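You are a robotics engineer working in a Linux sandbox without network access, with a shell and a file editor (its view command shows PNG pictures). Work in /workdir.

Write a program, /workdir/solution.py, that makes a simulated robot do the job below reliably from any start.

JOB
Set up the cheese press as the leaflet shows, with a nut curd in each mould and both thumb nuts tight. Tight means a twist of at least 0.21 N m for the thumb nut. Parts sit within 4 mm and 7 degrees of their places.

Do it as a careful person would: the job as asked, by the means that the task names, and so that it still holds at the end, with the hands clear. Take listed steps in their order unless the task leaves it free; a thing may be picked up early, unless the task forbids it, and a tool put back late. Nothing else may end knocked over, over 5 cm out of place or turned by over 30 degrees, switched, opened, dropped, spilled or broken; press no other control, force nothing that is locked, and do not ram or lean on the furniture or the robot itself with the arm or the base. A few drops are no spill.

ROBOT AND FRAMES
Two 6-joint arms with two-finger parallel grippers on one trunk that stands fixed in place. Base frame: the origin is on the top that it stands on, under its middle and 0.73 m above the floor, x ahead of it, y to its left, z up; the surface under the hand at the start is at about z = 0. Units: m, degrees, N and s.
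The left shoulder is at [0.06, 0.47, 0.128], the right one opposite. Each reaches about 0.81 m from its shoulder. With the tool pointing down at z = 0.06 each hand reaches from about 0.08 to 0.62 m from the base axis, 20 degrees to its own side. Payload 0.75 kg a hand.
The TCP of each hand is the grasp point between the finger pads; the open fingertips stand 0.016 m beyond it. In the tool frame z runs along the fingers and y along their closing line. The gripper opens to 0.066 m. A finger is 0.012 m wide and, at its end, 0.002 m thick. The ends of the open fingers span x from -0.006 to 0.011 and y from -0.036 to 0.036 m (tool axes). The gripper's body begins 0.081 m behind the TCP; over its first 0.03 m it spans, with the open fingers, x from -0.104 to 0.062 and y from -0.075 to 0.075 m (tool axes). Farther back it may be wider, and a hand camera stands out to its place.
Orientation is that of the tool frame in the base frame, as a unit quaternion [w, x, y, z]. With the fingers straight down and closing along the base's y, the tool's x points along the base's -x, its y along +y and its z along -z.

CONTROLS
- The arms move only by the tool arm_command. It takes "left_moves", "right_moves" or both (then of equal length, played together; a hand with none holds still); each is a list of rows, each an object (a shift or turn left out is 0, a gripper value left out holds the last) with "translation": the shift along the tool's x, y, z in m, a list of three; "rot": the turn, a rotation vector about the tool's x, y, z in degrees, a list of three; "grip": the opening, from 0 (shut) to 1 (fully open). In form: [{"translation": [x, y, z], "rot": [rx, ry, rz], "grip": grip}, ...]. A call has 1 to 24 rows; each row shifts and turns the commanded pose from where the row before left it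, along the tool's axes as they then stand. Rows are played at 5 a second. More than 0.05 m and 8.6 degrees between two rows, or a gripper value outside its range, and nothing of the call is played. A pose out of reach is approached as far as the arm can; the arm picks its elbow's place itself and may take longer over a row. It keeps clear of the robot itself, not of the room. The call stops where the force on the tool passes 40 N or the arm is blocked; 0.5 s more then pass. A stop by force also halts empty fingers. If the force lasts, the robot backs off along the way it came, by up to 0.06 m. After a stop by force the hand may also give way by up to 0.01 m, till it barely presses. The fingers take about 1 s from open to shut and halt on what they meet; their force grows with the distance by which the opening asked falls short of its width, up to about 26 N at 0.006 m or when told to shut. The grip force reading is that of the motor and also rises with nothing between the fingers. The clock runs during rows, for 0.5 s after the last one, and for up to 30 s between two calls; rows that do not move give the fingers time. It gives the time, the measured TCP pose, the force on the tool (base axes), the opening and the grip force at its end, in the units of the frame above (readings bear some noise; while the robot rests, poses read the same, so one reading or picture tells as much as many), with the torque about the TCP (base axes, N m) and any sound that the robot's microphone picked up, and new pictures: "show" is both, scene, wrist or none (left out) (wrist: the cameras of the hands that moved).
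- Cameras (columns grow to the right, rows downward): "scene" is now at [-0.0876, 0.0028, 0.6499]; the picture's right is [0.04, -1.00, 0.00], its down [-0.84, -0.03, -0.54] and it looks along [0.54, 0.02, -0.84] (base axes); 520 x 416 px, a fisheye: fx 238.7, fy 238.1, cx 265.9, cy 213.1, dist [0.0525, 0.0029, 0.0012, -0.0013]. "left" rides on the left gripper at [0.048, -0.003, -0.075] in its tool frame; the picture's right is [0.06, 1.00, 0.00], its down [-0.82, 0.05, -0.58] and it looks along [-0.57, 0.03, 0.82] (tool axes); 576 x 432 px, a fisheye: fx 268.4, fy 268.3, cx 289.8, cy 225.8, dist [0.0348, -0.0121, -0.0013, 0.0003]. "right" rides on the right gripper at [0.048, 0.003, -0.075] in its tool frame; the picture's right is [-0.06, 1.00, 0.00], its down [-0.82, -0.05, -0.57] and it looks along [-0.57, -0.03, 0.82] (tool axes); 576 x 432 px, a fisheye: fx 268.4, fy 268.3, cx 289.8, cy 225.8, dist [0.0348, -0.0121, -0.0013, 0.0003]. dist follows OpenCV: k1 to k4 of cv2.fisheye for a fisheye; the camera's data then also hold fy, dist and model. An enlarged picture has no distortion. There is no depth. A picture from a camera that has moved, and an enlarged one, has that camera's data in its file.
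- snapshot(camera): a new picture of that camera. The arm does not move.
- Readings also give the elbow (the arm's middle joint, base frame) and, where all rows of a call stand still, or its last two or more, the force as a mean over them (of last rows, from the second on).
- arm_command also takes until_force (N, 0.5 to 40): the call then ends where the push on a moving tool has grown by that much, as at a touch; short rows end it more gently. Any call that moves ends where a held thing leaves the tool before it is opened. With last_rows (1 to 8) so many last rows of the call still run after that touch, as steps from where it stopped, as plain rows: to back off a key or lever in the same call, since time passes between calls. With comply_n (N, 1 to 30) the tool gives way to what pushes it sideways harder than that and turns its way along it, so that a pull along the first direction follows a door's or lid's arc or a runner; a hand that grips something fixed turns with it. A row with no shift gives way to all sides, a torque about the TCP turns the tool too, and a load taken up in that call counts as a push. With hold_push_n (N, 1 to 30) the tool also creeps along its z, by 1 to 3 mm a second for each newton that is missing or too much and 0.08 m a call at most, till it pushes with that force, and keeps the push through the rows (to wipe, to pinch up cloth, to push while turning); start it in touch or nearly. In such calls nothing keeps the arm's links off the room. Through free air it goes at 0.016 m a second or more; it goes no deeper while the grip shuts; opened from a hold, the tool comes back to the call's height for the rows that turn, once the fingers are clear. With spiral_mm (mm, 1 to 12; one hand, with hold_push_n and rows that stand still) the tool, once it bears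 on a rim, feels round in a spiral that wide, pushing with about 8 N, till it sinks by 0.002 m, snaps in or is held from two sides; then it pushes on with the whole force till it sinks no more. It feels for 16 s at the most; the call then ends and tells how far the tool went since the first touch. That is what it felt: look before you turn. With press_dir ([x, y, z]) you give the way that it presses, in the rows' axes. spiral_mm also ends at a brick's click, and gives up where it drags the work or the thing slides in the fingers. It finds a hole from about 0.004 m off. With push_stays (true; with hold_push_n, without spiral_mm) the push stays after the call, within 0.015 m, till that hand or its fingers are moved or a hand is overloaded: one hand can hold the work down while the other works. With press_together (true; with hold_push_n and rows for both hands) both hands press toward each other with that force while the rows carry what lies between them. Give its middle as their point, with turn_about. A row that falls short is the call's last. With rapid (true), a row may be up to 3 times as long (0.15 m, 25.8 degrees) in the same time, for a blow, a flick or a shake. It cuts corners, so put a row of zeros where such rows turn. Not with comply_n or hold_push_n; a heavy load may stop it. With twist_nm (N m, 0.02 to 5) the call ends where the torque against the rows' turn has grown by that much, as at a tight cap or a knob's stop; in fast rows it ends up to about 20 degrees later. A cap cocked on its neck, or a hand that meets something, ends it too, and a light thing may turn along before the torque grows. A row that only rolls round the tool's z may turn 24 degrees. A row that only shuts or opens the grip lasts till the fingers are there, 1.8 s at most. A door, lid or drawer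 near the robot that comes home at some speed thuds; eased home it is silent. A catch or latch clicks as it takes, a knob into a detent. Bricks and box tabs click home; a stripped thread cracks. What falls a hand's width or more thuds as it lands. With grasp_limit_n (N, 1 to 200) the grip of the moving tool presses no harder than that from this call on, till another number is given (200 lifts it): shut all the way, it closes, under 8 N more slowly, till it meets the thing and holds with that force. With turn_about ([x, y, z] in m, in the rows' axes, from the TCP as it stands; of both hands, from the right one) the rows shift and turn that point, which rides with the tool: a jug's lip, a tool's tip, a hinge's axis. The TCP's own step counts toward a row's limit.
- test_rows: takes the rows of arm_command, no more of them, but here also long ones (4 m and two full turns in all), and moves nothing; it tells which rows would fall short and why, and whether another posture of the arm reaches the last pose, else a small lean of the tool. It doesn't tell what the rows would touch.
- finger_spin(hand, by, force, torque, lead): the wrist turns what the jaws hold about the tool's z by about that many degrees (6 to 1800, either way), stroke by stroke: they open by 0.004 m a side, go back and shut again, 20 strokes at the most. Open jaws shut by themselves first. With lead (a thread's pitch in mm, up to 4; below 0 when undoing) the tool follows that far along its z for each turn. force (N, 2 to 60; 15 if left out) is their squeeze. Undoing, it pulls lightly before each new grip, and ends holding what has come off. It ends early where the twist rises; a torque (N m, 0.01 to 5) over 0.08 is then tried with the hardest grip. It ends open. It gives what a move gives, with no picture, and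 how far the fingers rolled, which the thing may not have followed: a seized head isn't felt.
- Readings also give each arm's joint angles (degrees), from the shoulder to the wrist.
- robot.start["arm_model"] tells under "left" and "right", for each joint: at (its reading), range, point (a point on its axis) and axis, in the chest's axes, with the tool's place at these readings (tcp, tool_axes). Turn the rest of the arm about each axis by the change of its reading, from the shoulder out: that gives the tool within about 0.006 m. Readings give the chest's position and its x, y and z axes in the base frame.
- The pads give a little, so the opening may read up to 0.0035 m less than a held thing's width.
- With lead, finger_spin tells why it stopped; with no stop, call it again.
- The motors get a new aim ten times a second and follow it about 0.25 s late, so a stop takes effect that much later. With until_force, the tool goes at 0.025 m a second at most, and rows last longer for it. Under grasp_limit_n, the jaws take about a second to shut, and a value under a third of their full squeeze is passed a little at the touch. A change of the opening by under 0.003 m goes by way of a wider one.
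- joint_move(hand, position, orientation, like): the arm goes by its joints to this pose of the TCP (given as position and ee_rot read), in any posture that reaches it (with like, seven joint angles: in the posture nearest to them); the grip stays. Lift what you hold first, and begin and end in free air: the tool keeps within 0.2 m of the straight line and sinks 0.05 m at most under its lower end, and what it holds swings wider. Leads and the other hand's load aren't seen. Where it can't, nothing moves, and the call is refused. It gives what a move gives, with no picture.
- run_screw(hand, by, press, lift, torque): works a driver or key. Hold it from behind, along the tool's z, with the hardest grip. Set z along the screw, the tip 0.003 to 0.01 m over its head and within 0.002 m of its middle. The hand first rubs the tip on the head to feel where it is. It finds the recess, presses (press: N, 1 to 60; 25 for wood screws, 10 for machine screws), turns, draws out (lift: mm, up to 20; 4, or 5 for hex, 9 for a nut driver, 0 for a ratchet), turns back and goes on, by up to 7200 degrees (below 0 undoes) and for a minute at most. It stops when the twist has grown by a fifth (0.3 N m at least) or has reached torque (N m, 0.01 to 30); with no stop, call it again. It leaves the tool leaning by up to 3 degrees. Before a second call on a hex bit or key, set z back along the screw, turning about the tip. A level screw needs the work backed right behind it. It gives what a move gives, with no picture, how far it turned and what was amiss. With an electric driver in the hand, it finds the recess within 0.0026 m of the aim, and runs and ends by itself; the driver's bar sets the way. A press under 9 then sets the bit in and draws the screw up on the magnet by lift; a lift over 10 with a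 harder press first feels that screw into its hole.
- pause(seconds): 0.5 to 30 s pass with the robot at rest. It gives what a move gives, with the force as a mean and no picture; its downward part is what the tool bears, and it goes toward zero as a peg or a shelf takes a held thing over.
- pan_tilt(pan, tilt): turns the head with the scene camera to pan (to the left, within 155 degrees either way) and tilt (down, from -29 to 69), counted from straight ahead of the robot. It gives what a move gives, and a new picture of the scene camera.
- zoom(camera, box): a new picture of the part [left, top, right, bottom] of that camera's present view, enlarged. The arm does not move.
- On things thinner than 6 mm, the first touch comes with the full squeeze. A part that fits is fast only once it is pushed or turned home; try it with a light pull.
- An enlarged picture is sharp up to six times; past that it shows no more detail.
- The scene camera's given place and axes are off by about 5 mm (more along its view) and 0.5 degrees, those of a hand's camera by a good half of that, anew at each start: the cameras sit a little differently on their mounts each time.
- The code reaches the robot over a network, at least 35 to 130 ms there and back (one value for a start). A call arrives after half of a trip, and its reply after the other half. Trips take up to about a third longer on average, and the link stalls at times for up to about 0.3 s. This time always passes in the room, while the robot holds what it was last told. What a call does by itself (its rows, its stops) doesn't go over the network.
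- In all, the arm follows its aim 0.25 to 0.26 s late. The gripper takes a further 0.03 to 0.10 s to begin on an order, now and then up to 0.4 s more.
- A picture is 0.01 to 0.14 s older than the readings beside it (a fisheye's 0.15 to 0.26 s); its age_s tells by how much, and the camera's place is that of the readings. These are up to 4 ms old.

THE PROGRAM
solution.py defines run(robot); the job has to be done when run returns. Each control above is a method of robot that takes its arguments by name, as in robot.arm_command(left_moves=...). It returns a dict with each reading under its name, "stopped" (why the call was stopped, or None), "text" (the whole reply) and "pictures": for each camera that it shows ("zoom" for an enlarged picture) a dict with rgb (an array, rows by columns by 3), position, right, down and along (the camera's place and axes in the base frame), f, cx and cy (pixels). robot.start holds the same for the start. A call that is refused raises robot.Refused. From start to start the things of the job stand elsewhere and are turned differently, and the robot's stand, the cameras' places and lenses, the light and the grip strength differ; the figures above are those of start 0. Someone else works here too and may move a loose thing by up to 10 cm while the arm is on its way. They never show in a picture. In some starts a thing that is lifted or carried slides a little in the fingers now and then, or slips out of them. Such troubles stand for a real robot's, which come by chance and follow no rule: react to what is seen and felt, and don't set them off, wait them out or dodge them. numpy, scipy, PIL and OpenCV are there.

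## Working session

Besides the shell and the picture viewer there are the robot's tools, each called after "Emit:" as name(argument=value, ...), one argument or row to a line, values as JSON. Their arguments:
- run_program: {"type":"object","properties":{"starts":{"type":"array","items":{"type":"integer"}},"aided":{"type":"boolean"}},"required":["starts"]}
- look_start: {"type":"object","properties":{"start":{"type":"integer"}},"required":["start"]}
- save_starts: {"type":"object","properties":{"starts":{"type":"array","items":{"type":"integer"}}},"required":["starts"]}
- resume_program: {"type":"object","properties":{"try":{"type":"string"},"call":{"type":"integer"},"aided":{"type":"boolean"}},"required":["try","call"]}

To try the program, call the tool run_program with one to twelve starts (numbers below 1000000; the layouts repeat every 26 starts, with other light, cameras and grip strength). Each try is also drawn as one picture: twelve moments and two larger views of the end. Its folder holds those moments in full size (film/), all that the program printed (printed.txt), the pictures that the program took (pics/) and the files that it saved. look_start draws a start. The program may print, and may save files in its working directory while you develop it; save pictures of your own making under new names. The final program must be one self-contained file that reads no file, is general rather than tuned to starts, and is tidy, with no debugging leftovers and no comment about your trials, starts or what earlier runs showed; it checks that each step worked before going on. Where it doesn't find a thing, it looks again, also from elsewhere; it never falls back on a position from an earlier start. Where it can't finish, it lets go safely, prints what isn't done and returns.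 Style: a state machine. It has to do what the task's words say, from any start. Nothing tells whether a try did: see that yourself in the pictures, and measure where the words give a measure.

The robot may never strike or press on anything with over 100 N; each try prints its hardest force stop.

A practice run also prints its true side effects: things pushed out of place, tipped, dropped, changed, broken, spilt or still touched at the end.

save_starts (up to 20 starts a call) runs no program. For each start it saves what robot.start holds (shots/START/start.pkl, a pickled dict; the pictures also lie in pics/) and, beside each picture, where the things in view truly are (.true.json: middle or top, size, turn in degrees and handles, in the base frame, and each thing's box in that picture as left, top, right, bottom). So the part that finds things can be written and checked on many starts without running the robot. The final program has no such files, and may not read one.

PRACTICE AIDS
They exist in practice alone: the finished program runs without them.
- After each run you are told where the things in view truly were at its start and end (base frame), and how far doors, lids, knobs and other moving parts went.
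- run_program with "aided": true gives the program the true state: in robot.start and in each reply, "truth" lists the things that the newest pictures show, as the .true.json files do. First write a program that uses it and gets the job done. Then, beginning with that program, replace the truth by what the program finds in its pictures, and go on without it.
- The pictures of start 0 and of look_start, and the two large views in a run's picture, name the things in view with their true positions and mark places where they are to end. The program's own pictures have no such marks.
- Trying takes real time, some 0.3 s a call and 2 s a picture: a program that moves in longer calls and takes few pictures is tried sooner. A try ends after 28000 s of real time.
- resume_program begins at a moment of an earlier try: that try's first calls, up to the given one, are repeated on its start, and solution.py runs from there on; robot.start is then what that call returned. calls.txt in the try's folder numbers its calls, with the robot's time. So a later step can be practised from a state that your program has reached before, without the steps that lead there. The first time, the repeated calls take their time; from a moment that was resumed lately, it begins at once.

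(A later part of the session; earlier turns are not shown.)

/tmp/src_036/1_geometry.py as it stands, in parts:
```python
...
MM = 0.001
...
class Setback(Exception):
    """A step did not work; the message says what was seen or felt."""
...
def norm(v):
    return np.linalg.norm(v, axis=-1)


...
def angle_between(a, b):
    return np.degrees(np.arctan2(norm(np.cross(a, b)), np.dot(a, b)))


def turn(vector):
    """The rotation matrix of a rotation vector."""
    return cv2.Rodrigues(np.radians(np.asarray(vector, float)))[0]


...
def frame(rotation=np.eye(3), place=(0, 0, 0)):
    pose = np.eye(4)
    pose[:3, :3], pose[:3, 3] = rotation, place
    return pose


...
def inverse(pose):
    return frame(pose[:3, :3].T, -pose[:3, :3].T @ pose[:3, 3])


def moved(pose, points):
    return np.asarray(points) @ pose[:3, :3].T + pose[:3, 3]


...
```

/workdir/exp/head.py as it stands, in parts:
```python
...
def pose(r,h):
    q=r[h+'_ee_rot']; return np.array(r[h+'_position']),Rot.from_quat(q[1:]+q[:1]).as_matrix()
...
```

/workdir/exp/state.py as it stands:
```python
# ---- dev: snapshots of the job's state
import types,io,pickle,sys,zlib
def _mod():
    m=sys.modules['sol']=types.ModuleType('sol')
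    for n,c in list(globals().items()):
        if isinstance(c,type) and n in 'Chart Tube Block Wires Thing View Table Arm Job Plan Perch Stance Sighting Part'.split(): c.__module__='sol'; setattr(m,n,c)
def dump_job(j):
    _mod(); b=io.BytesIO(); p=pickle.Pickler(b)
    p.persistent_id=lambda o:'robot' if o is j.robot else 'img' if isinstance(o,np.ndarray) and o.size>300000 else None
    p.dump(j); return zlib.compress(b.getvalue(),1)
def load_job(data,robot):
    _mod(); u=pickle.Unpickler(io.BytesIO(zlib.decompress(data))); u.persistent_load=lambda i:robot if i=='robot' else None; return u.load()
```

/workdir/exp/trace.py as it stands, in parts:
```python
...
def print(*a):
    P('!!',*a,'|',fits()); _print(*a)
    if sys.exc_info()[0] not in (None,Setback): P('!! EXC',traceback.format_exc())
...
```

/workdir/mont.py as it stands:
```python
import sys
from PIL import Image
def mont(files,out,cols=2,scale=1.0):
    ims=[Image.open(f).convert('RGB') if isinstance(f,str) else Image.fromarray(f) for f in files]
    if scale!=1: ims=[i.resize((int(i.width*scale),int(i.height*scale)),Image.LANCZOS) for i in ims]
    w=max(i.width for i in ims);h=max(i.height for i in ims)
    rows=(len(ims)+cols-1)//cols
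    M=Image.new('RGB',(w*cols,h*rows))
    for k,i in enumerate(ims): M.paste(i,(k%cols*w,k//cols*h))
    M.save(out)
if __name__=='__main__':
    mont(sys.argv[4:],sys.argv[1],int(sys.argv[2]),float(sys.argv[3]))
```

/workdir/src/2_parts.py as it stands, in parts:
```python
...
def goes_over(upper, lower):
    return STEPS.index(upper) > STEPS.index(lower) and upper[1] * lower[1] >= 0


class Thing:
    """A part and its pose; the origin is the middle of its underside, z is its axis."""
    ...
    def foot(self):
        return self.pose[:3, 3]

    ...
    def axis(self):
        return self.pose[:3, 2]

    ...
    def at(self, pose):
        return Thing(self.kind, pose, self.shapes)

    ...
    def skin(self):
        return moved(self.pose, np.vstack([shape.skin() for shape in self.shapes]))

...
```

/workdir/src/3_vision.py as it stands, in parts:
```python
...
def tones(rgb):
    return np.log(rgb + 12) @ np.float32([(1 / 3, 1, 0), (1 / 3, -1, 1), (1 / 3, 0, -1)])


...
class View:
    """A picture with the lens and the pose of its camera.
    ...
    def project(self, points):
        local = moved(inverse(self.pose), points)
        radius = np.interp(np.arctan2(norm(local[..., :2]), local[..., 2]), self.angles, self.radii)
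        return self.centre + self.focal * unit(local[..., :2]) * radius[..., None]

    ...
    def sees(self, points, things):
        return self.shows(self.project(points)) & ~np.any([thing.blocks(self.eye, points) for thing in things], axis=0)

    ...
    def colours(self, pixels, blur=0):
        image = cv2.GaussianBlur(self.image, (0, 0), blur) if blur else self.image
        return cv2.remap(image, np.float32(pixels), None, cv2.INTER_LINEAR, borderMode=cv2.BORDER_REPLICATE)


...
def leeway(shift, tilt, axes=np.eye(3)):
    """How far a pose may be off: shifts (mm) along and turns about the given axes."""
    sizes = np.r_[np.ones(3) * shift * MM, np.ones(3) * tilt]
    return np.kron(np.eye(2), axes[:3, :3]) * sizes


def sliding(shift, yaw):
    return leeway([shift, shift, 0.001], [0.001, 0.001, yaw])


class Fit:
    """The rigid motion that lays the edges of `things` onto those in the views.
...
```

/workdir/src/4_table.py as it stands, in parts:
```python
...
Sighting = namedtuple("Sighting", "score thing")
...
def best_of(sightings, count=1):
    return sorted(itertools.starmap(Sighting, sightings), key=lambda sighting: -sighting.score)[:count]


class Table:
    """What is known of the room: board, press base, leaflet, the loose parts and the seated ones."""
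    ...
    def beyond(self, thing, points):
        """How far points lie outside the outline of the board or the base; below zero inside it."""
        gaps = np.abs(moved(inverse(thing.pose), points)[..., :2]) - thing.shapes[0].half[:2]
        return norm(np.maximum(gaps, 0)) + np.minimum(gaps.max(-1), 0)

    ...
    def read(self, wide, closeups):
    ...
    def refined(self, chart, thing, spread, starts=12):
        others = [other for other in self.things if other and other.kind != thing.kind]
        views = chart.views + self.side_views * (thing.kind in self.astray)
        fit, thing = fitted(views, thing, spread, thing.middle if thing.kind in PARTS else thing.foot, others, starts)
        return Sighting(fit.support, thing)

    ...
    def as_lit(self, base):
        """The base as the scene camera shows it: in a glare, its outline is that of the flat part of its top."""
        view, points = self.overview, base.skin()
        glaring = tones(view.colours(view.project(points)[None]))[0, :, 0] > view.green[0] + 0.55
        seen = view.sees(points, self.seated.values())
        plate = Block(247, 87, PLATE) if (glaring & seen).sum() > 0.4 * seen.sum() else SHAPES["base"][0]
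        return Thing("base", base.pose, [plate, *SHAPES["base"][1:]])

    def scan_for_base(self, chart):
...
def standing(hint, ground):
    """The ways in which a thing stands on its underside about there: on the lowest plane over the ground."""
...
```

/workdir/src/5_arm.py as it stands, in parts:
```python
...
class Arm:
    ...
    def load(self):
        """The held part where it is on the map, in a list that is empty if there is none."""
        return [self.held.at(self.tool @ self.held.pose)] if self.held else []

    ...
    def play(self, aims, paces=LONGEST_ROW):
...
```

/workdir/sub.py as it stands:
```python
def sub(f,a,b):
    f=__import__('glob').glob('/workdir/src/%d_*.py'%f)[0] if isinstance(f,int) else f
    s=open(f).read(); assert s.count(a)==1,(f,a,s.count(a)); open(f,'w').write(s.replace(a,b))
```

View /workdir/v/a.png

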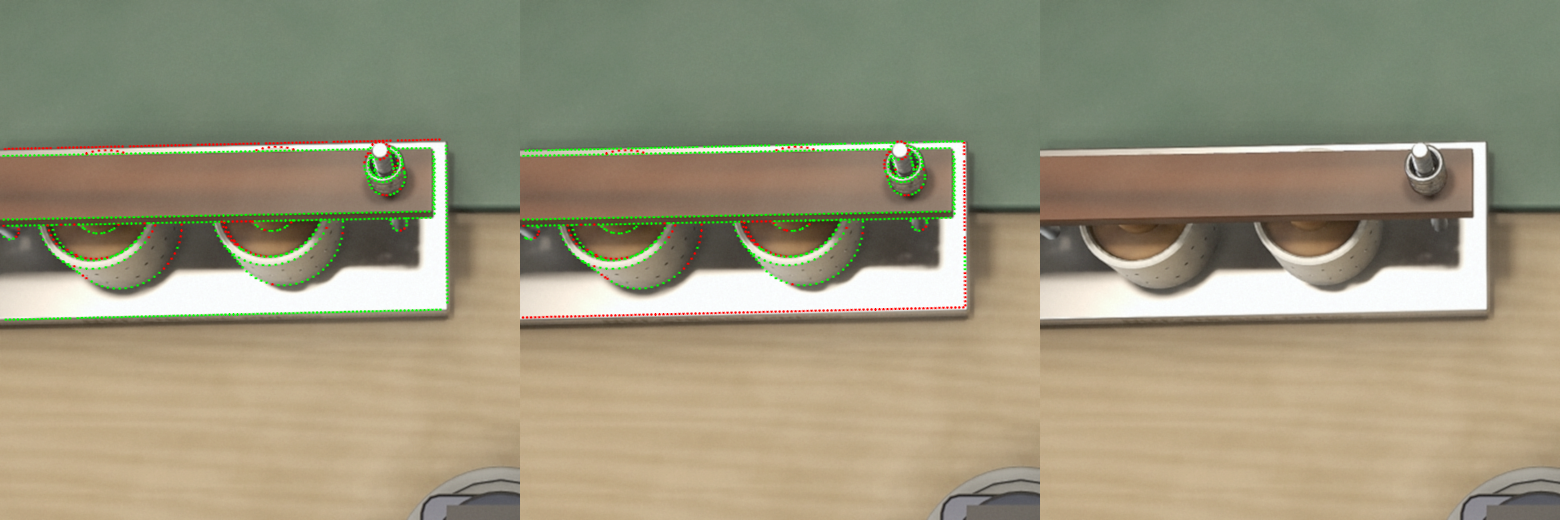

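```bash
cd /workdir && cat src/2_parts.py && cat exp/bs2.py && cat build.py
```

```text
# ---------------------------------------------------------------- the parts

PLATE, PIN_X, ROD_X, ROD_TOP = 16, 41, 100, 146  # measures of the press base, mm
BOARD_TOP = 10 * MM

SHAPES = {
    "trunk": [Tube(40, 0, 400)],
    "flange": [Tube(62, 0, 25)],
    "pedestal": [Tube(100, 0, 15), Tube(65, 0, 170)],
    "board": [Block(720, 320, 10, rounding=2)],
    "leaflet": [Block(432, 326, 1)],
    "base": [Block(250, 90, PLATE, rounding=1.5)]
    + [Tube(4, PLATE, PLATE + 8, bevels=(0, 1), x=side * PIN_X) for side in (-1, 1)]
    + [Tube(4, PLATE, ROD_TOP, bevels=(0, 1.2), x=side * ROD_X) for side in (-1, 1)],
    "disc": [Tube(24, 0, 10, bore=4.7, bevels=(1, 1))],
    "mould": [Tube(29, 0, 50, bore=25, bevels=(1, 1))],
    "curd": [Tube(23, 0, 28, bevels=(2, 2))],
    "follower": [Tube(24.2, 0, 10, bevels=(1, 0)), Tube(12, 10, 36, bevels=(0, 0.8))],
    "bar": [Block(240, 30, 12, rounding=0.5, whole=True)]
    + [Tube(12, 0, 12, bore=4.5, x=side * ROD_X, outside=False) for side in (-1, 1)],
    "spring": [Tube(8.3, 0, 24, bore=6.5, bevels=(1, 1))],
    "nut": [Tube(8.5, 0, 5, bore=4.3), Tube(15.6, 5, 16, bore=4.3, bevels=(0.9, 0.9), sides=10)],
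}

# In mm: the width at the grip, the grip's height on the part, the seat along the base and above its
# underside, the height at which the part meets what guides it, and how far off it may then be.
# `guide` names the part on which it is centred.
Part = namedtuple("Part", "width grip x seat entry play guide")
PARTS = {
    "disc": Part(48, 5.5, PIN_X, PLATE, PLATE + 8, 1.2, None),
    "mould": Part(58, 35, PIN_X, PLATE, PLATE + 10, 1.4, "disc"),
    "curd": Part(46, 21, PIN_X, PLATE + 10, PLATE + 50, 1.5, "mould"),
    "follower": Part(24, 23, PIN_X, PLATE + 38, PLATE + 50, 1.3, "mould"),
    "bar": Part(30, 5.5, 0, PLATE + 74, ROD_TOP, 1.1, None),
    "spring": Part(17, 16, ROD_X, PLATE + 86, ROD_TOP, 1.4, None),
    "nut": Part(31, 6.5, ROD_X, ROD_TOP - 11.7, ROD_TOP, 1.1, None),
}
ONE_WAY_UP = ("follower", "nut")  # the other parts are alike at both ends
SIDE_TILTS = {"follower": [115], "bar": []}  # of a part that lies on its side, if not 90 degrees
STEPS = [(kind, end) for kind in PARTS for end in ((0,) if kind == "bar" else (-1, 1))]


def goes_over(upper, lower):
    return STEPS.index(upper) > STEPS.index(lower) and upper[1] * lower[1] >= 0


class Thing:
    """A part and its pose; the origin is the middle of its underside, z is its axis."""

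    def __init__(self, kind, pose, shapes=None):
        self.kind, self.pose, self.shapes = kind, pose, shapes or SHAPES[kind]

    @property
    def foot(self):
        return self.pose[:3, 3]

    @property
    def axis(self):
        return self.pose[:3, 2]

    @property
    def height(self):
        return max(s.high if isinstance(s, Tube) else s.height for s in self.shapes)

    @property
    def middle(self):
        return self.foot + self.axis * self.height / 2

    def at(self, pose):
        return Thing(self.kind, pose, self.shapes)

    def flipped(self):
        return self.at(self.pose @ about(turn(Y * 180), Z * self.height / 2))

    def ways_up(self):
        """The part and, if it is alike at both ends, the same part with its ends exchanged."""
        return [self] if self.kind in ONE_WAY_UP else [self, self.flipped()]

    def skin(self):
        return moved(self.pose, np.vstack([shape.skin() for shape in self.shapes]))

    def core(self):
        """Points a little under the skin."""
        return self.middle + 0.9 * (self.skin() - self.middle)

    def edges(self, eye):
        rows = np.vstack([shape.edges(moved(inverse(self.pose), eye)) for shape in self.shapes])
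        rows = (rows.reshape(-1, 3) @ self.pose[:3, :3].T).reshape(-1, 9)
        return rows + np.r_[self.foot, np.zeros(6)]

    def blocks(self, eye, points):
        back = inverse(self.pose)
        eye, points = moved(back, eye), moved(back, points)
        return np.any([shape.blocks(eye, points) for shape in self.shapes], axis=0)


# ---------------------------------------------------------------- the gripper
# Points of a finger in mm: x and z in the tool frame, y outward from its tip.

FINGER_EDGES = [((-2.0, 0.26, 14), (-25.1, 6.7, -50), (-1, 0, 0)),
                ((9.3, 3.75, 14), (17.6, 22.0, -28), (1, 1, 0))]
FINGER_BLADE = [(-2, 0, 16), (9, 0, 16), (9, 3, 16), (-29, 7, -58), (-29, 28, -58), (20, 5, -40), (20, 27, -40)]
FINGER_ROOT = [(x, y, z) for y in (6, 29)
               for x, z in ((20, -39), (29, -46), (31, -55), (22, -80), (-22, -80), (-22, -58))]
# Boxes round the gripper, as low and high corner in mm: those of a finger, and those of its body.
FINGER_BOXES = [((-3, 0, 10), (10, 5, 16)), ((-7, 0, 0), (12, 10, 10)), ((-13, 1, -15), (15, 16, 0)),
                ((-18, 3, -30), (18, 23, -15)), ((-29, 4, -81), (31, 29, -30))]
BODY_BOXES = [((-22, -75, -111), (22, 75, -81)), ((20, -24, -130), (75, 24, -73)),
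              ((-106, -28, -150), (-20, 28, -96)), ((-35, -35, -235), (35, 35, -111))]


def finger_points(points, side, opening):
    return (np.array(points) * MM + Y * opening / 2) * [1, side, 1]


def finger_edges(opening):
    return Wires([(*finger_points((a, b), side, opening), np.array(out) * [1, side, 1])
                  for side in (-1, 1) for a, b, out in FINGER_EDGES])


def gripper_boxes(opening):
    fingers = [np.sort(finger_points(FINGER_BOXES, side, opening), axis=1) for side in (-1, 1)]
    return np.vstack([*fingers, np.array(BODY_BOXES) * MM])


def mask_fingers(view, tool, opening):
    for side, lump in itertools.product((-1, 1), (FINGER_BLADE, FINGER_ROOT)):
        corners = moved(tool, finger_points(lump, side, opening))
        points = np.vstack([np.linspace(a, b, 6) for a, b in itertools.combinations(corners, 2)])
        hull = cv2.convexHull(np.int32(view.project(points)))
        cv2.fillConvexPoly(view.usable, hull, 0)
        cv2.polylines(view.usable, [hull], True, 0, 5)


exec(open('dev.py').read())
_i=Fit.__init__; L=[]
def ini(s,views,things,*a,**k):
    _i(s,views,things,*a,**k)
    if things[0].kind=='base':
        b=things[0].at(s.motion@things[0].pose); L.append('%s%.2f/%.1f'%('n' if b.shapes[0] is SHAPES['base'][0] else 'g',s.support,angle_between(Z,b.axis)))
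Fit.__init__=ini
Table.find_loose=Table.find_leaflet=lambda *a:None; Chart.explain=lambda *a:None
for d in sorted(sum((glob.glob('runs/%s*'%a) for a in sys.argv[2:]),[])):
    if int(d.split('start')[1])%26 not in eval(sys.argv[1]): continue
    R=records(d); start=next(R)[2]
    for n,k,r in R:
        if n=='pan_tilt': break
    wide=View(r['pictures']['scene']); V=[View(next(R)[2]['pictures']['zoom']) for _ in range(8)]
    rb=type('R',(),{'start':start}); T=Table(None,[Arm(rb,s) for s in('left','right')]); L.clear()
    T.read(wide,V); print(d[5:],' '.join(L),T.base.middle*1000,np.degrees(T.base.axis[:2]),flush=True)
import sys,glob,pickle
src=''.join(open(f).read() for f in sorted(glob.glob('/workdir/src/[1-9]_*.py')))
src=src.rstrip('\n')+'\n'
for f in sys.argv[1:]:
    if ':' in f:
        d,n,name=f.split(':'); F=open(d+'/states.pkl','rb')
        while True:
            a,b,data=pickle.load(F)
            if a==int(n) and b==name: break
        src+='\nSTATE=%r\nSTATE_NAME=%r\nN0=%s\n'%(data,name,n); continue
    if f=='exp/trace.py': src+='\n\n'+open('exp/state.py').read()
    src+='\n\n'+open(f).read()
open('/workdir/solution.py','w').write(src)
compile(src,'solution.py','exec')
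print(len(src.splitlines()),'lines')
```

```bash
cd /workdir && cat src/6_plan.py
```

```text
# ---------------------------------------------------------------- planning

PAD = np.array([3, 0, 13]) * MM  # where the fingertips bear, in the tool frame
TIP_CORNERS = np.array([(-3, 0, 16), (10, 0, 16)]) * MM
HOVER = 45 * MM
STAGING_COST, LAST_RESORT = 5, 200
Stance = namedtuple("Stance", "cost tool")
Plan = namedtuple("Plan", "cost arm part hold step spot")
Perch = namedtuple("Perch", "stroke arm tool step")
NO_STANCE, NO_PLAN = Stance(np.inf, None), Plan(np.inf, *[None] * 5)


def cheapest(options, default):
    return min([default, *options], key=lambda option: option.cost)


def gape(kind):
    """The opening with which the fingers come to a part or leave it."""
    return min(WIDEST, (PARTS[kind].width + (9 if kind == "bar" else 16)) * MM)


def holds(kind):
    """The ways to hold a part, as their cost and its pose in the tool frame, the best first."""
    pitches = (0, 15, 30) if kind == "bar" else (0, 15, 30, 45, 58, 90) + (135,) * (kind == "nut")
    offsets = (0, 25, 50, 75) if kind == "bar" else (0,)
    ways = []
    for pitch, offset in {(a * p, b * o) for p in pitches for o in offsets for a in (-1, 1) for b in (-1, 1)}:
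        tool = frame(DOWN @ turn(Y * pitch), np.array([offset, 0, PARTS[kind].grip]) * MM) @ frame(place=-PAD)
        tool = shifted(tool, Z * max(0, 2.2 * MM - moved(tool, TIP_CORNERS)[:, 2].min()))
        ways.append((abs(pitch) / 8 + (pitch / 12) ** 2 + (offset / 25) ** 2, inverse(tool)))
    return sorted(ways, key=lambda way: way[0])


def slide_room(held):
    """How far a held part can slide down before it leaves the fingers."""
    return max(TIP_CORNERS[0, 2] - (held.foot + held.axis * held.height)[2], 5 * MM)


def clearance(tool, boxes, points):
    points = moved(inverse(tool), points[norm(points - moved(tool, -0.08 * Z)) < 0.24])[:, None]
    return norm(np.maximum(0, np.maximum(boxes[:, 0] - points, points - boxes[:, 1]))).min(initial=1)


def upward(tool):
    """The direction nearest to straight up in which the fingers slide along a part."""
    return unit(Z - tool[2, 1] * tool[:3, 1])


def within_reach(arm, tool):
    """The pose, leaned outward or inward about its place as far as it takes to reach it."""
    across = np.cross(unit((tool[:3, 3] - arm.shoulder) * [1, 1, 0]), Z)
    for lean in sorted(range(-39, 60, 3), key=abs):
        leaned = about(turn(across * lean), tool[:3, 3]) @ tool
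        if arm.spare(leaned) >= 0:
            return leaned
    raise Setback(f"the way is out of the {arm.side} arm's reach")


def stance(table, arm, part, hold, rise, without=()):
    """The best pose of the tool on a part, from which it can go up by `rise` without turning."""
    obstacles, boxes = table.obstacles(without), gripper_boxes(gape(part.kind))
    corners = np.array([(x, y, high[2]) for low, high in boxes
                        for x in np.linspace(low[0], high[0], 6) for y in (low[1], high[1])])
    best = NO_STANCE
    for way_up, yaw in itertools.product(part.ways_up(), range(0, 360, 180 if part.kind == "bar" else 10)):
        tool = way_up.pose @ frame(turn(Z * yaw)) @ inverse(hold)
        if tool[2, 2] > -0.45 or abs(tool[2, 1]) > 0.5:
            continue
        way = [shifted(tool, upward(tool) * height) for height in np.linspace(0, rise, 4)]
        spare = min(arm.spare(way[0]), arm.spare(way[-1]))
        low = moved(tool, corners)
        floor = (low[:, 2] - table.ground(low, 2 * MM)).min() / MM
        if spare < -3 or floor < -1.5:
            continue
        near = obstacles[obstacles[:, 2] > low[:, 2].min() + MM]
        gap = min(clearance(pose, boxes, near) for pose in way) / MM
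        if gap > 0.3:
            outlook = tool[:3, 0] @ (table.board.foot - tool[:3, 3])
            cost = ((max(0, 12 - gap) / 2.2) ** 2 + (max(0, 8 - spare) / 5) ** 2 + 4 * abs(tool[2, 1]) + 2 * outlook
                    + arm.unease(tool) + LAST_RESORT * (spare < 0 or floor < 0.8 or gap < 2))
            best = cheapest([Stance(cost, tool)], best)
    return best


def seating(table, arm, step, hold):
    """The stance in which a held part is let go on the press."""
    kind, end = step
    level = PARTS[kind].seat
    if kind == "curd":
        level = PARTS[kind].entry + 6 - moved(inverse(hold), TIP_CORNERS)[:, 2].min() / MM
    part = Thing(kind, table.seat(step) @ frame(place=(level - PARTS[kind].seat) * MM * Z))
    below = [thing for (_, other), thing in table.seated.items() if end * other >= 0]
    return stance(table, arm, part, hold, (PARTS[kind].entry + 14 - level) * MM, below)


def picking(table, arm, part, hold, gone=None):
    return stance(table, arm, part, hold, HOVER, [part, gone])


def direct_plan(table, arms, parts, steps, gone=None, limit=np.inf):
    """A plan to take one of the parts straight to its seat."""
    best = NO_PLAN
    for (cost, hold), arm in itertools.product(holds(parts[0].kind), arms):
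        if cost - 1 > min(best.cost, limit):
            break
        pick, part = min(((picking(table, arm, p, hold, gone).cost, p) for p in parts), key=lambda pair: pair[0])
        if cost + pick - 0.5 < best.cost:
            place, step = min((seating(table, arm, s, hold).cost, s) for s in steps)
            best = cheapest([Plan(cost + pick + place, arm, part, hold, step, None)], best)
    return best


def free_spots(table, samples, arms, gone=None):
    """Flat, free places for a part, turned like one of the samples, that the arms can get to; the handiest first."""
    others = cKDTree(table.obstacles([gone])[:, :2])
    grid = np.mgrid[0.12:0.48:0.015, -0.33:0.331:0.015, 0:1].reshape(3, -1).T + table.board.foot * Y
    reach = np.max([norm((grid - arm.shoulder)[:, :2]) for arm in arms], axis=0)
    spots = []
    for sample in samples:
        points = grid[:, None] + np.unique((sample.skin() * [1, 1, 0]).round(4), axis=0)
        edge = table.beyond(table.board, points)
        on_board, on_table = edge.max(1) < -2 * MM, edge.min(1) > 12 * MM
        gap = others.query(points[..., :2], distance_upper_bound=0.1)[0].min(1)
        cost = 40 * np.maximum(np.abs(reach - 0.4) - 0.08, 0) + np.interp(gap, [0, 0.045, 0.1], [4, 0.4, 0]) + on_table
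        cost -= np.abs(unit((grid - arms[0].shoulder) * [1, 1, 0]) @ sample.axis)
        spots += [(cost[i], sample.at(shifted(sample.pose, grid[i] + Z * BOARD_TOP * on_board[i])))
                  for i in np.flatnonzero((on_board | on_table) & (gap > 12 * MM) & (edge.max(1) < 0.1))]
    chosen = []
    for _, spot in sorted(spots, key=lambda option: option[0]):
        if len(chosen) < 6 and all(norm(spot.middle - other.middle) > 0.025 for other in chosen):
            chosen.append(spot)
    return chosen


def staged_plan(table, arms, parts, posture):
    """A plan to set one of the parts down on a free spot, from where an arm can take it to the press."""
    best, later = NO_PLAN, table.foreseen(parts[0].kind)
    steps, _ = later.next_up()
    takers = [arm for arm in arms if any(seating(later, arm, step, holds(step[0])[0][1]).cost < 6 for step in steps)]
    for part, arm in itertools.product(parts, arms):
        picks = ((cost + picking(table, arm, part, hold).cost, hold) for cost, hold in holds(part.kind))
        picks = list(itertools.islice((pick for pick in picks if pick[0] < best.cost), 2))
        for spot in free_spots(table, posture(part.kind, 15), [arm] if arm in takers else arms, part) if picks else []:
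            for cost, hold in picks:
                cost += picking(table, arm, spot, hold, part).cost
                if cost + 1 < best.cost:
                    cost += direct_plan(later, arms, [spot], steps, part, best.cost - cost).cost
                    best = cheapest([Plan(cost, arm, part, hold, None, spot)], best)
    return best._replace(cost=best.cost + STAGING_COST)


def clearing_plan(table, arms):
    """A plan to move a part away from the press early, if the stack would later hem it in."""
    for part in [part for part in table.loose if table.beyond(table.base, part.skin()).min() < 50 * MM]:
        ways = list(itertools.product(arms, holds(part.kind)[:5]))
        now, later = (min(cost + picking(room, arm, part, hold).cost for arm, (cost, hold) in ways)
                      for room in (table, table.foreseen(part.kind)))
        if later > now + 12:
            plan = staged_plan(table, arms, [part], upright)
            if plan.cost < min(later + STAGING_COST, LAST_RESORT):
                return plan
    return NO_PLAN


def fitting_plan(table, arms):
    """The best plan for the part that comes next: straight to its seat, or by way of a free spot."""
    steps, parts = table.next_up()
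    plan = direct_plan(table, arms, parts, steps)
    for posture, limit in ((upright, STAGING_COST + 1), (toppled, LAST_RESORT - 1)):
        if plan.cost > limit:
            plan = cheapest([staged_plan(table, arms, parts, posture)], plan)
    return plan


def perch_plan(table, arms, step):
    """The arm that can turn a nut in the longest strokes, and its pose at the start of a stroke."""
    nut, boxes = table.seated[step], gripper_boxes(gape("nut"))
    obstacles = table.obstacles([thing for (_, end), thing in table.seated.items() if end * step[1] >= 0])
    best = Perch(0, None, None, step)
    for arm in arms:
        place = nut.foot + 5 * MM * nut.axis
        square = frame(swing(Z, nut.axis) @ turn(Z * heading(place - arm.shoulder)) @ DOWN, place)
        with contextlib.suppress(Setback):
            middle = within_reach(arm, square)
            lean = angle_between(middle[:3, 2], square[:3, 2])
            rolls = np.arange(-140, 141, 10)
            tools = [middle @ frame(turn(Z * roll)) for roll in rolls]
            free = [clearance(tool, boxes[-4:], obstacles) > 10 * MM and clearance(tool, boxes, obstacles) > 3 * MM
                    and lean * abs(np.sin(np.radians(roll))) < 4.5 for roll, tool in zip(rolls, tools)]
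            for span, in ndimage.find_objects(ndimage.label(free)[0]):
                stroke = np.ptp(rolls[span]) - norm(place - arm.shoulder)
                best = max(best, Perch(stroke, arm, tools[span.start], step), key=lambda perch: perch.stroke)
    if not best.arm:
        raise Setback("neither hand has the reach and the room to turn the nut")
    return best


def route(table, arm, end):
    """Poses from the tool's present one to `end`: up, across just clear of everything, and down."""
    first, last = arm.joints, arm.joints_of(arm.read_for(end))
    count = 2 + int(np.abs((last - first) / [3.5, 3.5, 5, 6, 6, 7.5]).max())
    poses = [arm.true_of(arm.pose_of(joints)) for joints in np.linspace(first, last, count)]
    boxes, obstacles = gripper_boxes(arm.opening), table.obstacles()
    if arm.held:
        boxes = np.vstack([boxes, [(arm.held.skin().min(0), arm.held.skin().max(0) + slide_room(arm.held) * Z)]])
    heights = np.array([pose[2, 3] for pose in poses])
    for index, pose in list(enumerate(poses))[1:-1]:
        while clearance(pose, boxes, obstacles) < 18 * MM and pose[2, 3] < 0.3:
            pose = shifted(pose, 10 * MM * Z)
        heights[index] = pose[2, 3]
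    heights = ndimage.maximum_filter1d(heights, 3)
    heights = np.minimum(np.maximum.accumulate(heights), np.maximum.accumulate(heights[::-1])[::-1])
    poses = [poses[0], *(shifted(pose, (height - pose[2, 3]) * Z) for pose, height in zip(poses, heights)), end]
    way = []
    for start, stop in zip(poses, poses[1:]):
        count = 1 + int(abs(stop[2, 3] - start[2, 3]) / 0.024)
        way += [within_reach(arm, shifted(stop, (start - stop)[:3, 3] * left / count)) for left in range(count)[::-1]]
    return way[:-count], way[-count:]
```

```bash
cd /workdir && cat > /tmp/e.py <<'EOF'
from sub import sub
sub(4,'''        """Follows the base with all that is on it; where it fits poorly, looks for a better place."""
        score, base = self.refined(chart, self.as_lit(self.base), sliding(1.5, 0.7)) if self.base else (0, None)
        if score < 0.65:
            (score, base), = best_of([(score + 0.05, base), self.scan_for_base(chart)])
        if score < 0.35:
            raise Setback("the press base is not to be seen")
        self.base = self.base or Thing("base", base.pose)
        ends = frame(turn(Z * 180 * (base.pose[:3, 0] @ self.base.pose[:3, 0] < 0)))
        motion = base.pose @ ends @ inverse(self.base.pose)
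        for thing in self.press:
            thing.pose = motion @ thing.pose
''','''        """Follows the base with all that is on it; where that fits poorly, looks for a better place."""
        self.base = self.base or Thing("base", self.scan_for_base(chart).pose)
        score, base = self.fit_press(chart, self.base)
        if score < 0.62:
            (score, base), = best_of([(score + 0.05, base), self.fit_press(chart, self.scan_for_base(chart))])
        if score < 0.35:
            raise Setback("the press base is not to be seen")
        motion = base.pose @ inverse(self.base.pose)
        for thing in self.press:
            thing.pose = motion @ thing.pose

    def fit_press(self, chart, guess):
        """Fits the whole press near a guess for its base, and then the base alone, as the parts have some play."""
        ends = frame(turn(Z * 180 * (guess.pose[:3, 0] @ self.base.pose[:3, 0] < 0)))
        base, *parts = (thing.at(guess.pose @ ends @ inverse(self.base.pose) @ thing.pose) for thing in self.press)
        base = self.as_lit(base)
        fit = Fit(chart.views, [base, *parts], sliding(1.5, 0.7), base.foot, self.loose, starts=12)
        return Sighting(fit.support, self.refined(chart, base.at(fit.motion @ base.pose), sliding(0.5, 0.15)).thing)
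''')
sub(4,'''        found, = best_of(self.refined(chart, self.as_lit(plate), sliding(3, 2), 40)
                         for _, hint in hints for plate in standing(hint, self.bare_ground))
        base = found.thing
        if base.axis[2] < 0.9999:  # it rests on the table and on the board's edge
            base = min(standing(base, self.bare_ground), key=lambda guess: angle_between(guess.axis, found.thing.axis))
            return self.refined(chart, base, leeway([1, 1, 0.2], 0.5), 60)
        if base.foot[2] < MM or self.beyond(self.board, base.skin()).max() < 10 * MM:
            return found
        dipped = self.dipped(chart, base)
        return dipped if angle_between(Z, dipped.thing.axis) > 0.4 else found
''','''        (_, base), = best_of(self.refined(chart, self.as_lit(plate), sliding(3, 2), 40)
                             for _, hint in hints for plate in standing(hint, self.bare_ground))
        if base.axis[2] < 0.9999:  # it rests on the table and on the board's edge
            leaning = min(standing(base, self.bare_ground), key=lambda guess: angle_between(guess.axis, base.axis))
            return self.refined(chart, leaning, leeway([1, 1, 0.2], 0.5), 60).thing
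        if base.foot[2] < MM or self.beyond(self.board, base.skin()).max() < 10 * MM:
            return base
        dipped = self.dipped(chart, base)
        return dipped if angle_between(Z, dipped.axis) > 0.4 else base
''')
sub(4,'''        return Sighting(fit.support, base.at(fit.motion @ base.pose))

    def check_seats''','''        return base.at(fit.motion @ base.pose)

    def check_seats''')
sub(4,'''            elif fit.count > 60 and fit.support < 0.3:
''','''            elif fit.count > 60 and fit.support < 0.3 and not self.bears(step):
''')
sub(4,'''    def askew(self):''','''    def bears(self, step):
        """Whether a seated part rests on that of a step, or is held by it, and so shows that it is there."""
        return any(goes_over(later, step) for later in self.seated if later[0] != "curd")

    def askew(self):''')
EOF
PYTHONPATH=. python3 /tmp/e.py
cat > exp/bs4.py <<'EOF'
# all surveys of runs: whole-press support, glare share, base shift
exec(open('dev.py').read())
class Done(Exception): pass
_fb=Table.find_base; _fp=Table.fit_press; OUT=[]
def fp(s,chart,g):
    r=_fp(s,chart,g); s._sc.append(r.score); return r
def fb(s,chart):
    s._sc=[]; b0=s.base.pose.copy()
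    old=s.refined(chart,s.as_lit(s.base),sliding(1.5,.7)).thing
    view, points = s.overview, s.base.skin()
    glaring = tones(view.colours(view.project(points)[None]))[0, :, 0] > view.green[0] + 0.55
    seen = view.sees(points, s.seated.values())
    _fb(s,chart); P=np.array([X,-X])*.1
    OUT.append((s._sc[0],(glaring&seen).sum()/seen.sum(),norm(moved(b0,P)-moved(s.base.pose,P)).max()*1000,norm(moved(old.pose,P)-moved(s.base.pose,P)).max()*1000)); raise Done
Table.find_base=fb; Table.fit_press=fp
def one(d):
    OUT.clear(); F=open(d+'/states.pkl','rb'); S=[]
    while True:
        try: S.append(pickle.load(F))
        except EOFError: break
    n0=S[0][0]; S=[(a,x) for a,b,x in S if b=='survey']
    f=open(d+'/rec.pkl','rb'); R=[]
    while True:
        try: R.append(pickle.load(f))
        except EOFError: break
    def pic(r,c): return {**r['pictures'][c],'rgb':cv2.imdecode(r['pictures'][c]['rgb'],1)}
    for a,x in S:
        i=next((i for i in range(a-n0+1,len(R)) if R[i][0]=='pan_tilt'),None)
        if i is None: continue
        t=load_job(x,None).table
        wide=View(pic(R[i][2],'scene'),'scene'); wide.pose=t.overview.pose@inverse(t.overview.given)@wide.given
        V=[View(pic(R[i+k][2],'zoom')) for k in range(1,9)]
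        for v in V: v.pose=wide.pose@inverse(wide.given)@v.given
        try: t.read(wide,V)
        except Done: pass
    o=np.array(OUT); return '%s sup %.2f-%.2f glare %.2f-%.2f move max %.1f vs old max %.1f'%(d[5:],o[:,0].min(),o[:,0].max(),o[:,1].min(),o[:,1].max(),o[:,2].max(),o[:,3].max())
import multiprocessing as mp
with mp.Pool(4) as p:
    for l in p.imap(one,sorted(sum((glob.glob('runs/%s*'%a) for a in sys.argv[1:]),[]))): print(l,flush=True)
EOF
nproc; ls runs | cut -d_ -f1 | uniq -c | tail -12; df -h . | tail -1; OMP_NUM_THREADS=1 OPENBLAS_NUM_THREADS=1 timeout 560 python3 exp/bs4.py 042 043
```

```text
2
      5 031
     12 032
      1 033
      4 034
      8 035
     12 036
      1 037
      4 038
      1 039
      1 041
     12 042
      1 043
/dev/vda        252G   25G   57G  31% /
042_start39 sup 0.64-0.79 glare 0.00-0.02 move max 0.6 vs old max 0.0
042_start40 sup 0.63-0.79 glare 0.47-0.58 move max 0.0 vs old max 0.0
042_start41 sup 0.66-0.86 glare 0.00-0.00 move max 2.6 vs old max 0.0
042_start42 sup 0.71-0.83 glare 0.00-0.03 move max 5.9 vs old max 0.0
042_start43 sup 0.61-0.83 glare 0.00-0.02 move max 1.3 vs old max 0.0
042_start44 sup 0.70-0.84 glare 0.00-0.03 move max 2.2 vs old max 0.1
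042_start45 sup 0.71-0.80 glare 0.00-0.06 move max 1.7 vs old max 0.1
042_start46 sup 0.57-0.85 glare 0.03-0.08 move max 1.9 vs old max 0.0
042_start47 sup 0.66-0.83 glare 0.00-0.02 move max 2.7 vs old max 0.0
042_start48 sup 0.71-0.81 glare 0.00-0.01 move max 1.4 vs old max 0.0
042_start49 sup 0.72-0.83 glare 0.00-0.01 move max 1.3 vs old max 0.0
042_start50 sup 0.69-0.83 glare 0.00-0.02 move max 1.8 vs old max 0.1multiprocessing.pool.RemoteTraceback: 
"""
Traceback (most recent call last):
  File "/workdir/exp/bs4.py", line 34, in one
    try: t.read(wide,V)
         ~~~~~~^^^^^^^^
  File "/workdir/src/4_table.py", line 118, in read
    self.find_base(chart)
    ~~~~~~~~~~~~~~^^^^^^^
  File "/workdir/exp/bs4.py", line 13, in fb
    _fb(s,chart); P=np.array([X,-X])*.1
    ~~~^^^^^^^^^
  File "/workdir/src/4_table.py", line 174, in find_base
    raise Setback("the press base is not to be seen")
Setback: the press base is not to be seen
"""

The above exception was the direct cause of the following exception:

Traceback (most recent call last):
  File "/workdir/exp/bs4.py", line 39, in <module>
    for l in p.imap(one,sorted(sum((glob.glob('runs/%s*'%a) for a in sys.argv[1:]),[]))): print(l,flush=True)
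             ~~~~~~^^^^^^^^^^^^^^^^^^^^^^^^^^^^^^^^^^^^^^^^^^^^^^^^^^^^^^^^^^^^^^^^^^^^^
Setback: the press base is not to be seen
```

```bash
cd /workdir && cat > /tmp/e.py <<'EOF'
from sub import sub
sub(4,"(glaring & seen).sum() > 0.4 * seen.sum()","(glaring & seen).sum() > 0.18 * seen.sum()")
sub(4,"        if score < 0.62:","        if score < 0.6:")
EOF
PYTHONPATH=. python3 /tmp/e.py; sed -n 36,52p src/4_table.py; sed -n 164,240p src/4_table.py; python3 build.py exp/trace.py; awk 'length>120' src/*.py
```

```text
    def skipped(self):
        """The open steps that would have to go under a part that is seated."""
        return [step for step in self.open_steps if any(goes_over(later, step) for later in self.seated)]

    def bears(self, step):
        """Whether a seated part rests on that of a step, or is held by it, and so shows that it is there."""
        return any(goes_over(later, step) for later in self.seated if later[0] != "curd")

    def askew(self):
        """The moulds that stand tipped on their discs, with their steps."""
        return {part: step for part in self.loose for step in self.open_steps
                if part.kind == step[0] == "mould" and norm(part.foot - self.seat(step)[:3, 3]) < 12 * MM}

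    def foreseen(self, kind):
        """The table as it will be when the parts of a kind have their turn."""
        later, earlier = copy.copy(self), list(PARTS)[:list(PARTS).index(kind)]
        later.seated = {step: Thing(step[0], self.seat(step)) for step in STEPS if step[0] in earlier} | self.seated
        guesses = [frame(turn(Z * yaw), self.board.foot + 0.21 * behind) @ leaning for yaw in range(-4, 5, 2)]
        (_, self.leaflet), = best_of(chart.matches(Thing("leaflet", pose), 0.12)[0] for pose in guesses)

    def find_base(self, chart):
        """Follows the base with all that is on it; where that fits poorly, looks for a better place."""
        self.base = self.base or Thing("base", self.scan_for_base(chart).pose)
        score, base = self.fit_press(chart, self.base)
        if score < 0.6:
            (score, base), = best_of([(score + 0.05, base), self.fit_press(chart, self.scan_for_base(chart))])
        if score < 0.35:
            raise Setback("the press base is not to be seen")
        motion = base.pose @ inverse(self.base.pose)
        for thing in self.press:
            thing.pose = motion @ thing.pose

    def fit_press(self, chart, guess):
        """Fits the whole press near a guess for its base, and then the base alone, as the parts have some play."""
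        ends = frame(turn(Z * 180 * (guess.pose[:3, 0] @ self.base.pose[:3, 0] < 0)))
        base, *parts = (thing.at(guess.pose @ ends @ inverse(self.base.pose) @ thing.pose) for thing in self.press)
        base = self.as_lit(base)
        fit = Fit(chart.views, [base, *parts], sliding(1.5, 0.7), base.foot, self.loose, starts=12)
        return Sighting(fit.support, self.refined(chart, base.at(fit.motion @ base.pose), sliding(0.5, 0.15)).thing)

    def as_lit(self, base):
        """The base as the scene camera shows it: in a glare, its outline is that of the flat part of its top."""
        view, points = self.overview, base.skin()
        glaring = tones(view.colours(view.project(points)[None]))[0, :, 0] > view.green[0] + 0.55
        seen = view.sees(points, self.seated.values())
        plate = Block(247, 87, PLATE) if (glaring & seen).sum() > 0.18 * seen.sum() else SHAPES["base"][0]
        return Thing("base", base.pose, [plate, *SHAPES["base"][1:]])

    def scan_for_base(self, chart):
        place = self.board.foot + BOARD_TOP * Z
        plates = [Thing("base", frame(turn(Z * yaw), place), SHAPES["base"][:1]) for yaw in range(0, 180, 4)]
        hints = best_of((chart.matches(plate, 0.4)[0] for plate in plates), 3)
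        (_, base), = best_of(self.refined(chart, self.as_lit(plate), sliding(3, 2), 40)
                             for _, hint in hints for plate in standing(hint, self.bare_ground))
        if base.axis[2] < 0.9999:  # it rests on the table and on the board's edge
            leaning = min(standing(base, self.bare_ground), key=lambda guess: angle_between(guess.axis, base.axis))
            return self.refined(chart, leaning, leeway([1, 1, 0.2], 0.5), 60).thing
        if base.foot[2] < MM or self.beyond(self.board, base.skin()).max() < 10 * MM:
            return base
        dipped = self.dipped(chart, base)
        return dipped if angle_between(Z, dipped.axis) > 0.4 else base

    def dipped(self, chart, base):
        """Fits a base that juts over an edge of the board: it may dip toward that edge, about its far side."""
        points = moved(inverse(self.board.pose), base.skin())
        out = max((X, Y, -X, -Y), key=lambda side: (points @ side).max() - abs(side @ self.board.shapes[0].half))
        out = self.board.pose[:3, :3] @ out
        hinge = base.foot + out * (((base.skin() - base.foot) @ out).min() + 20 * MM)
        fit = Fit(chart.views, [base], leeway([2, 2, 0.1], [0.05, 1, 0.6], turn(Z * heading(out))), hinge, starts=60)
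        return base.at(fit.motion @ base.pose)

    def check_seats(self, chart):
        """Follows the seated parts within their play, and looks whether they are really there."""
        for step in [step for step in STEPS[::-1] if step in self.seated or step in self.doubtful]:
            if step in self.seated and any(goes_over(later, step) for later in self.doubtful):
                continue
            part, spread = Thing(step[0], self.seat(step)), sliding(0.7, 0.1)
            known = self.seated.pop(step, part)
            if part.kind == "nut":
                part, spread = known, leeway([0.2, 0.2, 1], 0.1, self.base.pose)
            fit, part = fitted(chart.views, part, spread, part.middle, self.things, starts=12)
            coloured = colour_match(chart.views, part, self.things) > 0.4
            if coloured and fit.support > (0.3 if part.kind == "curd" else 0.45):
                self.doubtful.discard(step)
            elif fit.count > 60 and fit.support < 0.3 and not self.bears(step):
                self.doubtful.add(step)
            if step not in self.doubtful:
                self.seated[step] = part if fit.support > 0.5 else known

    def find_loose(self, chart, kind):
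        """Finds the parts of a kind that are not seated. One that is hidden now is taken to be where it was seen."""
        count = sum(step[0] == kind for step in self.open_steps)
        known = [part for part in self.loose if part.kind == kind]
        self.loose = [part for part in self.loose if part.kind != kind]
2081 lines
```

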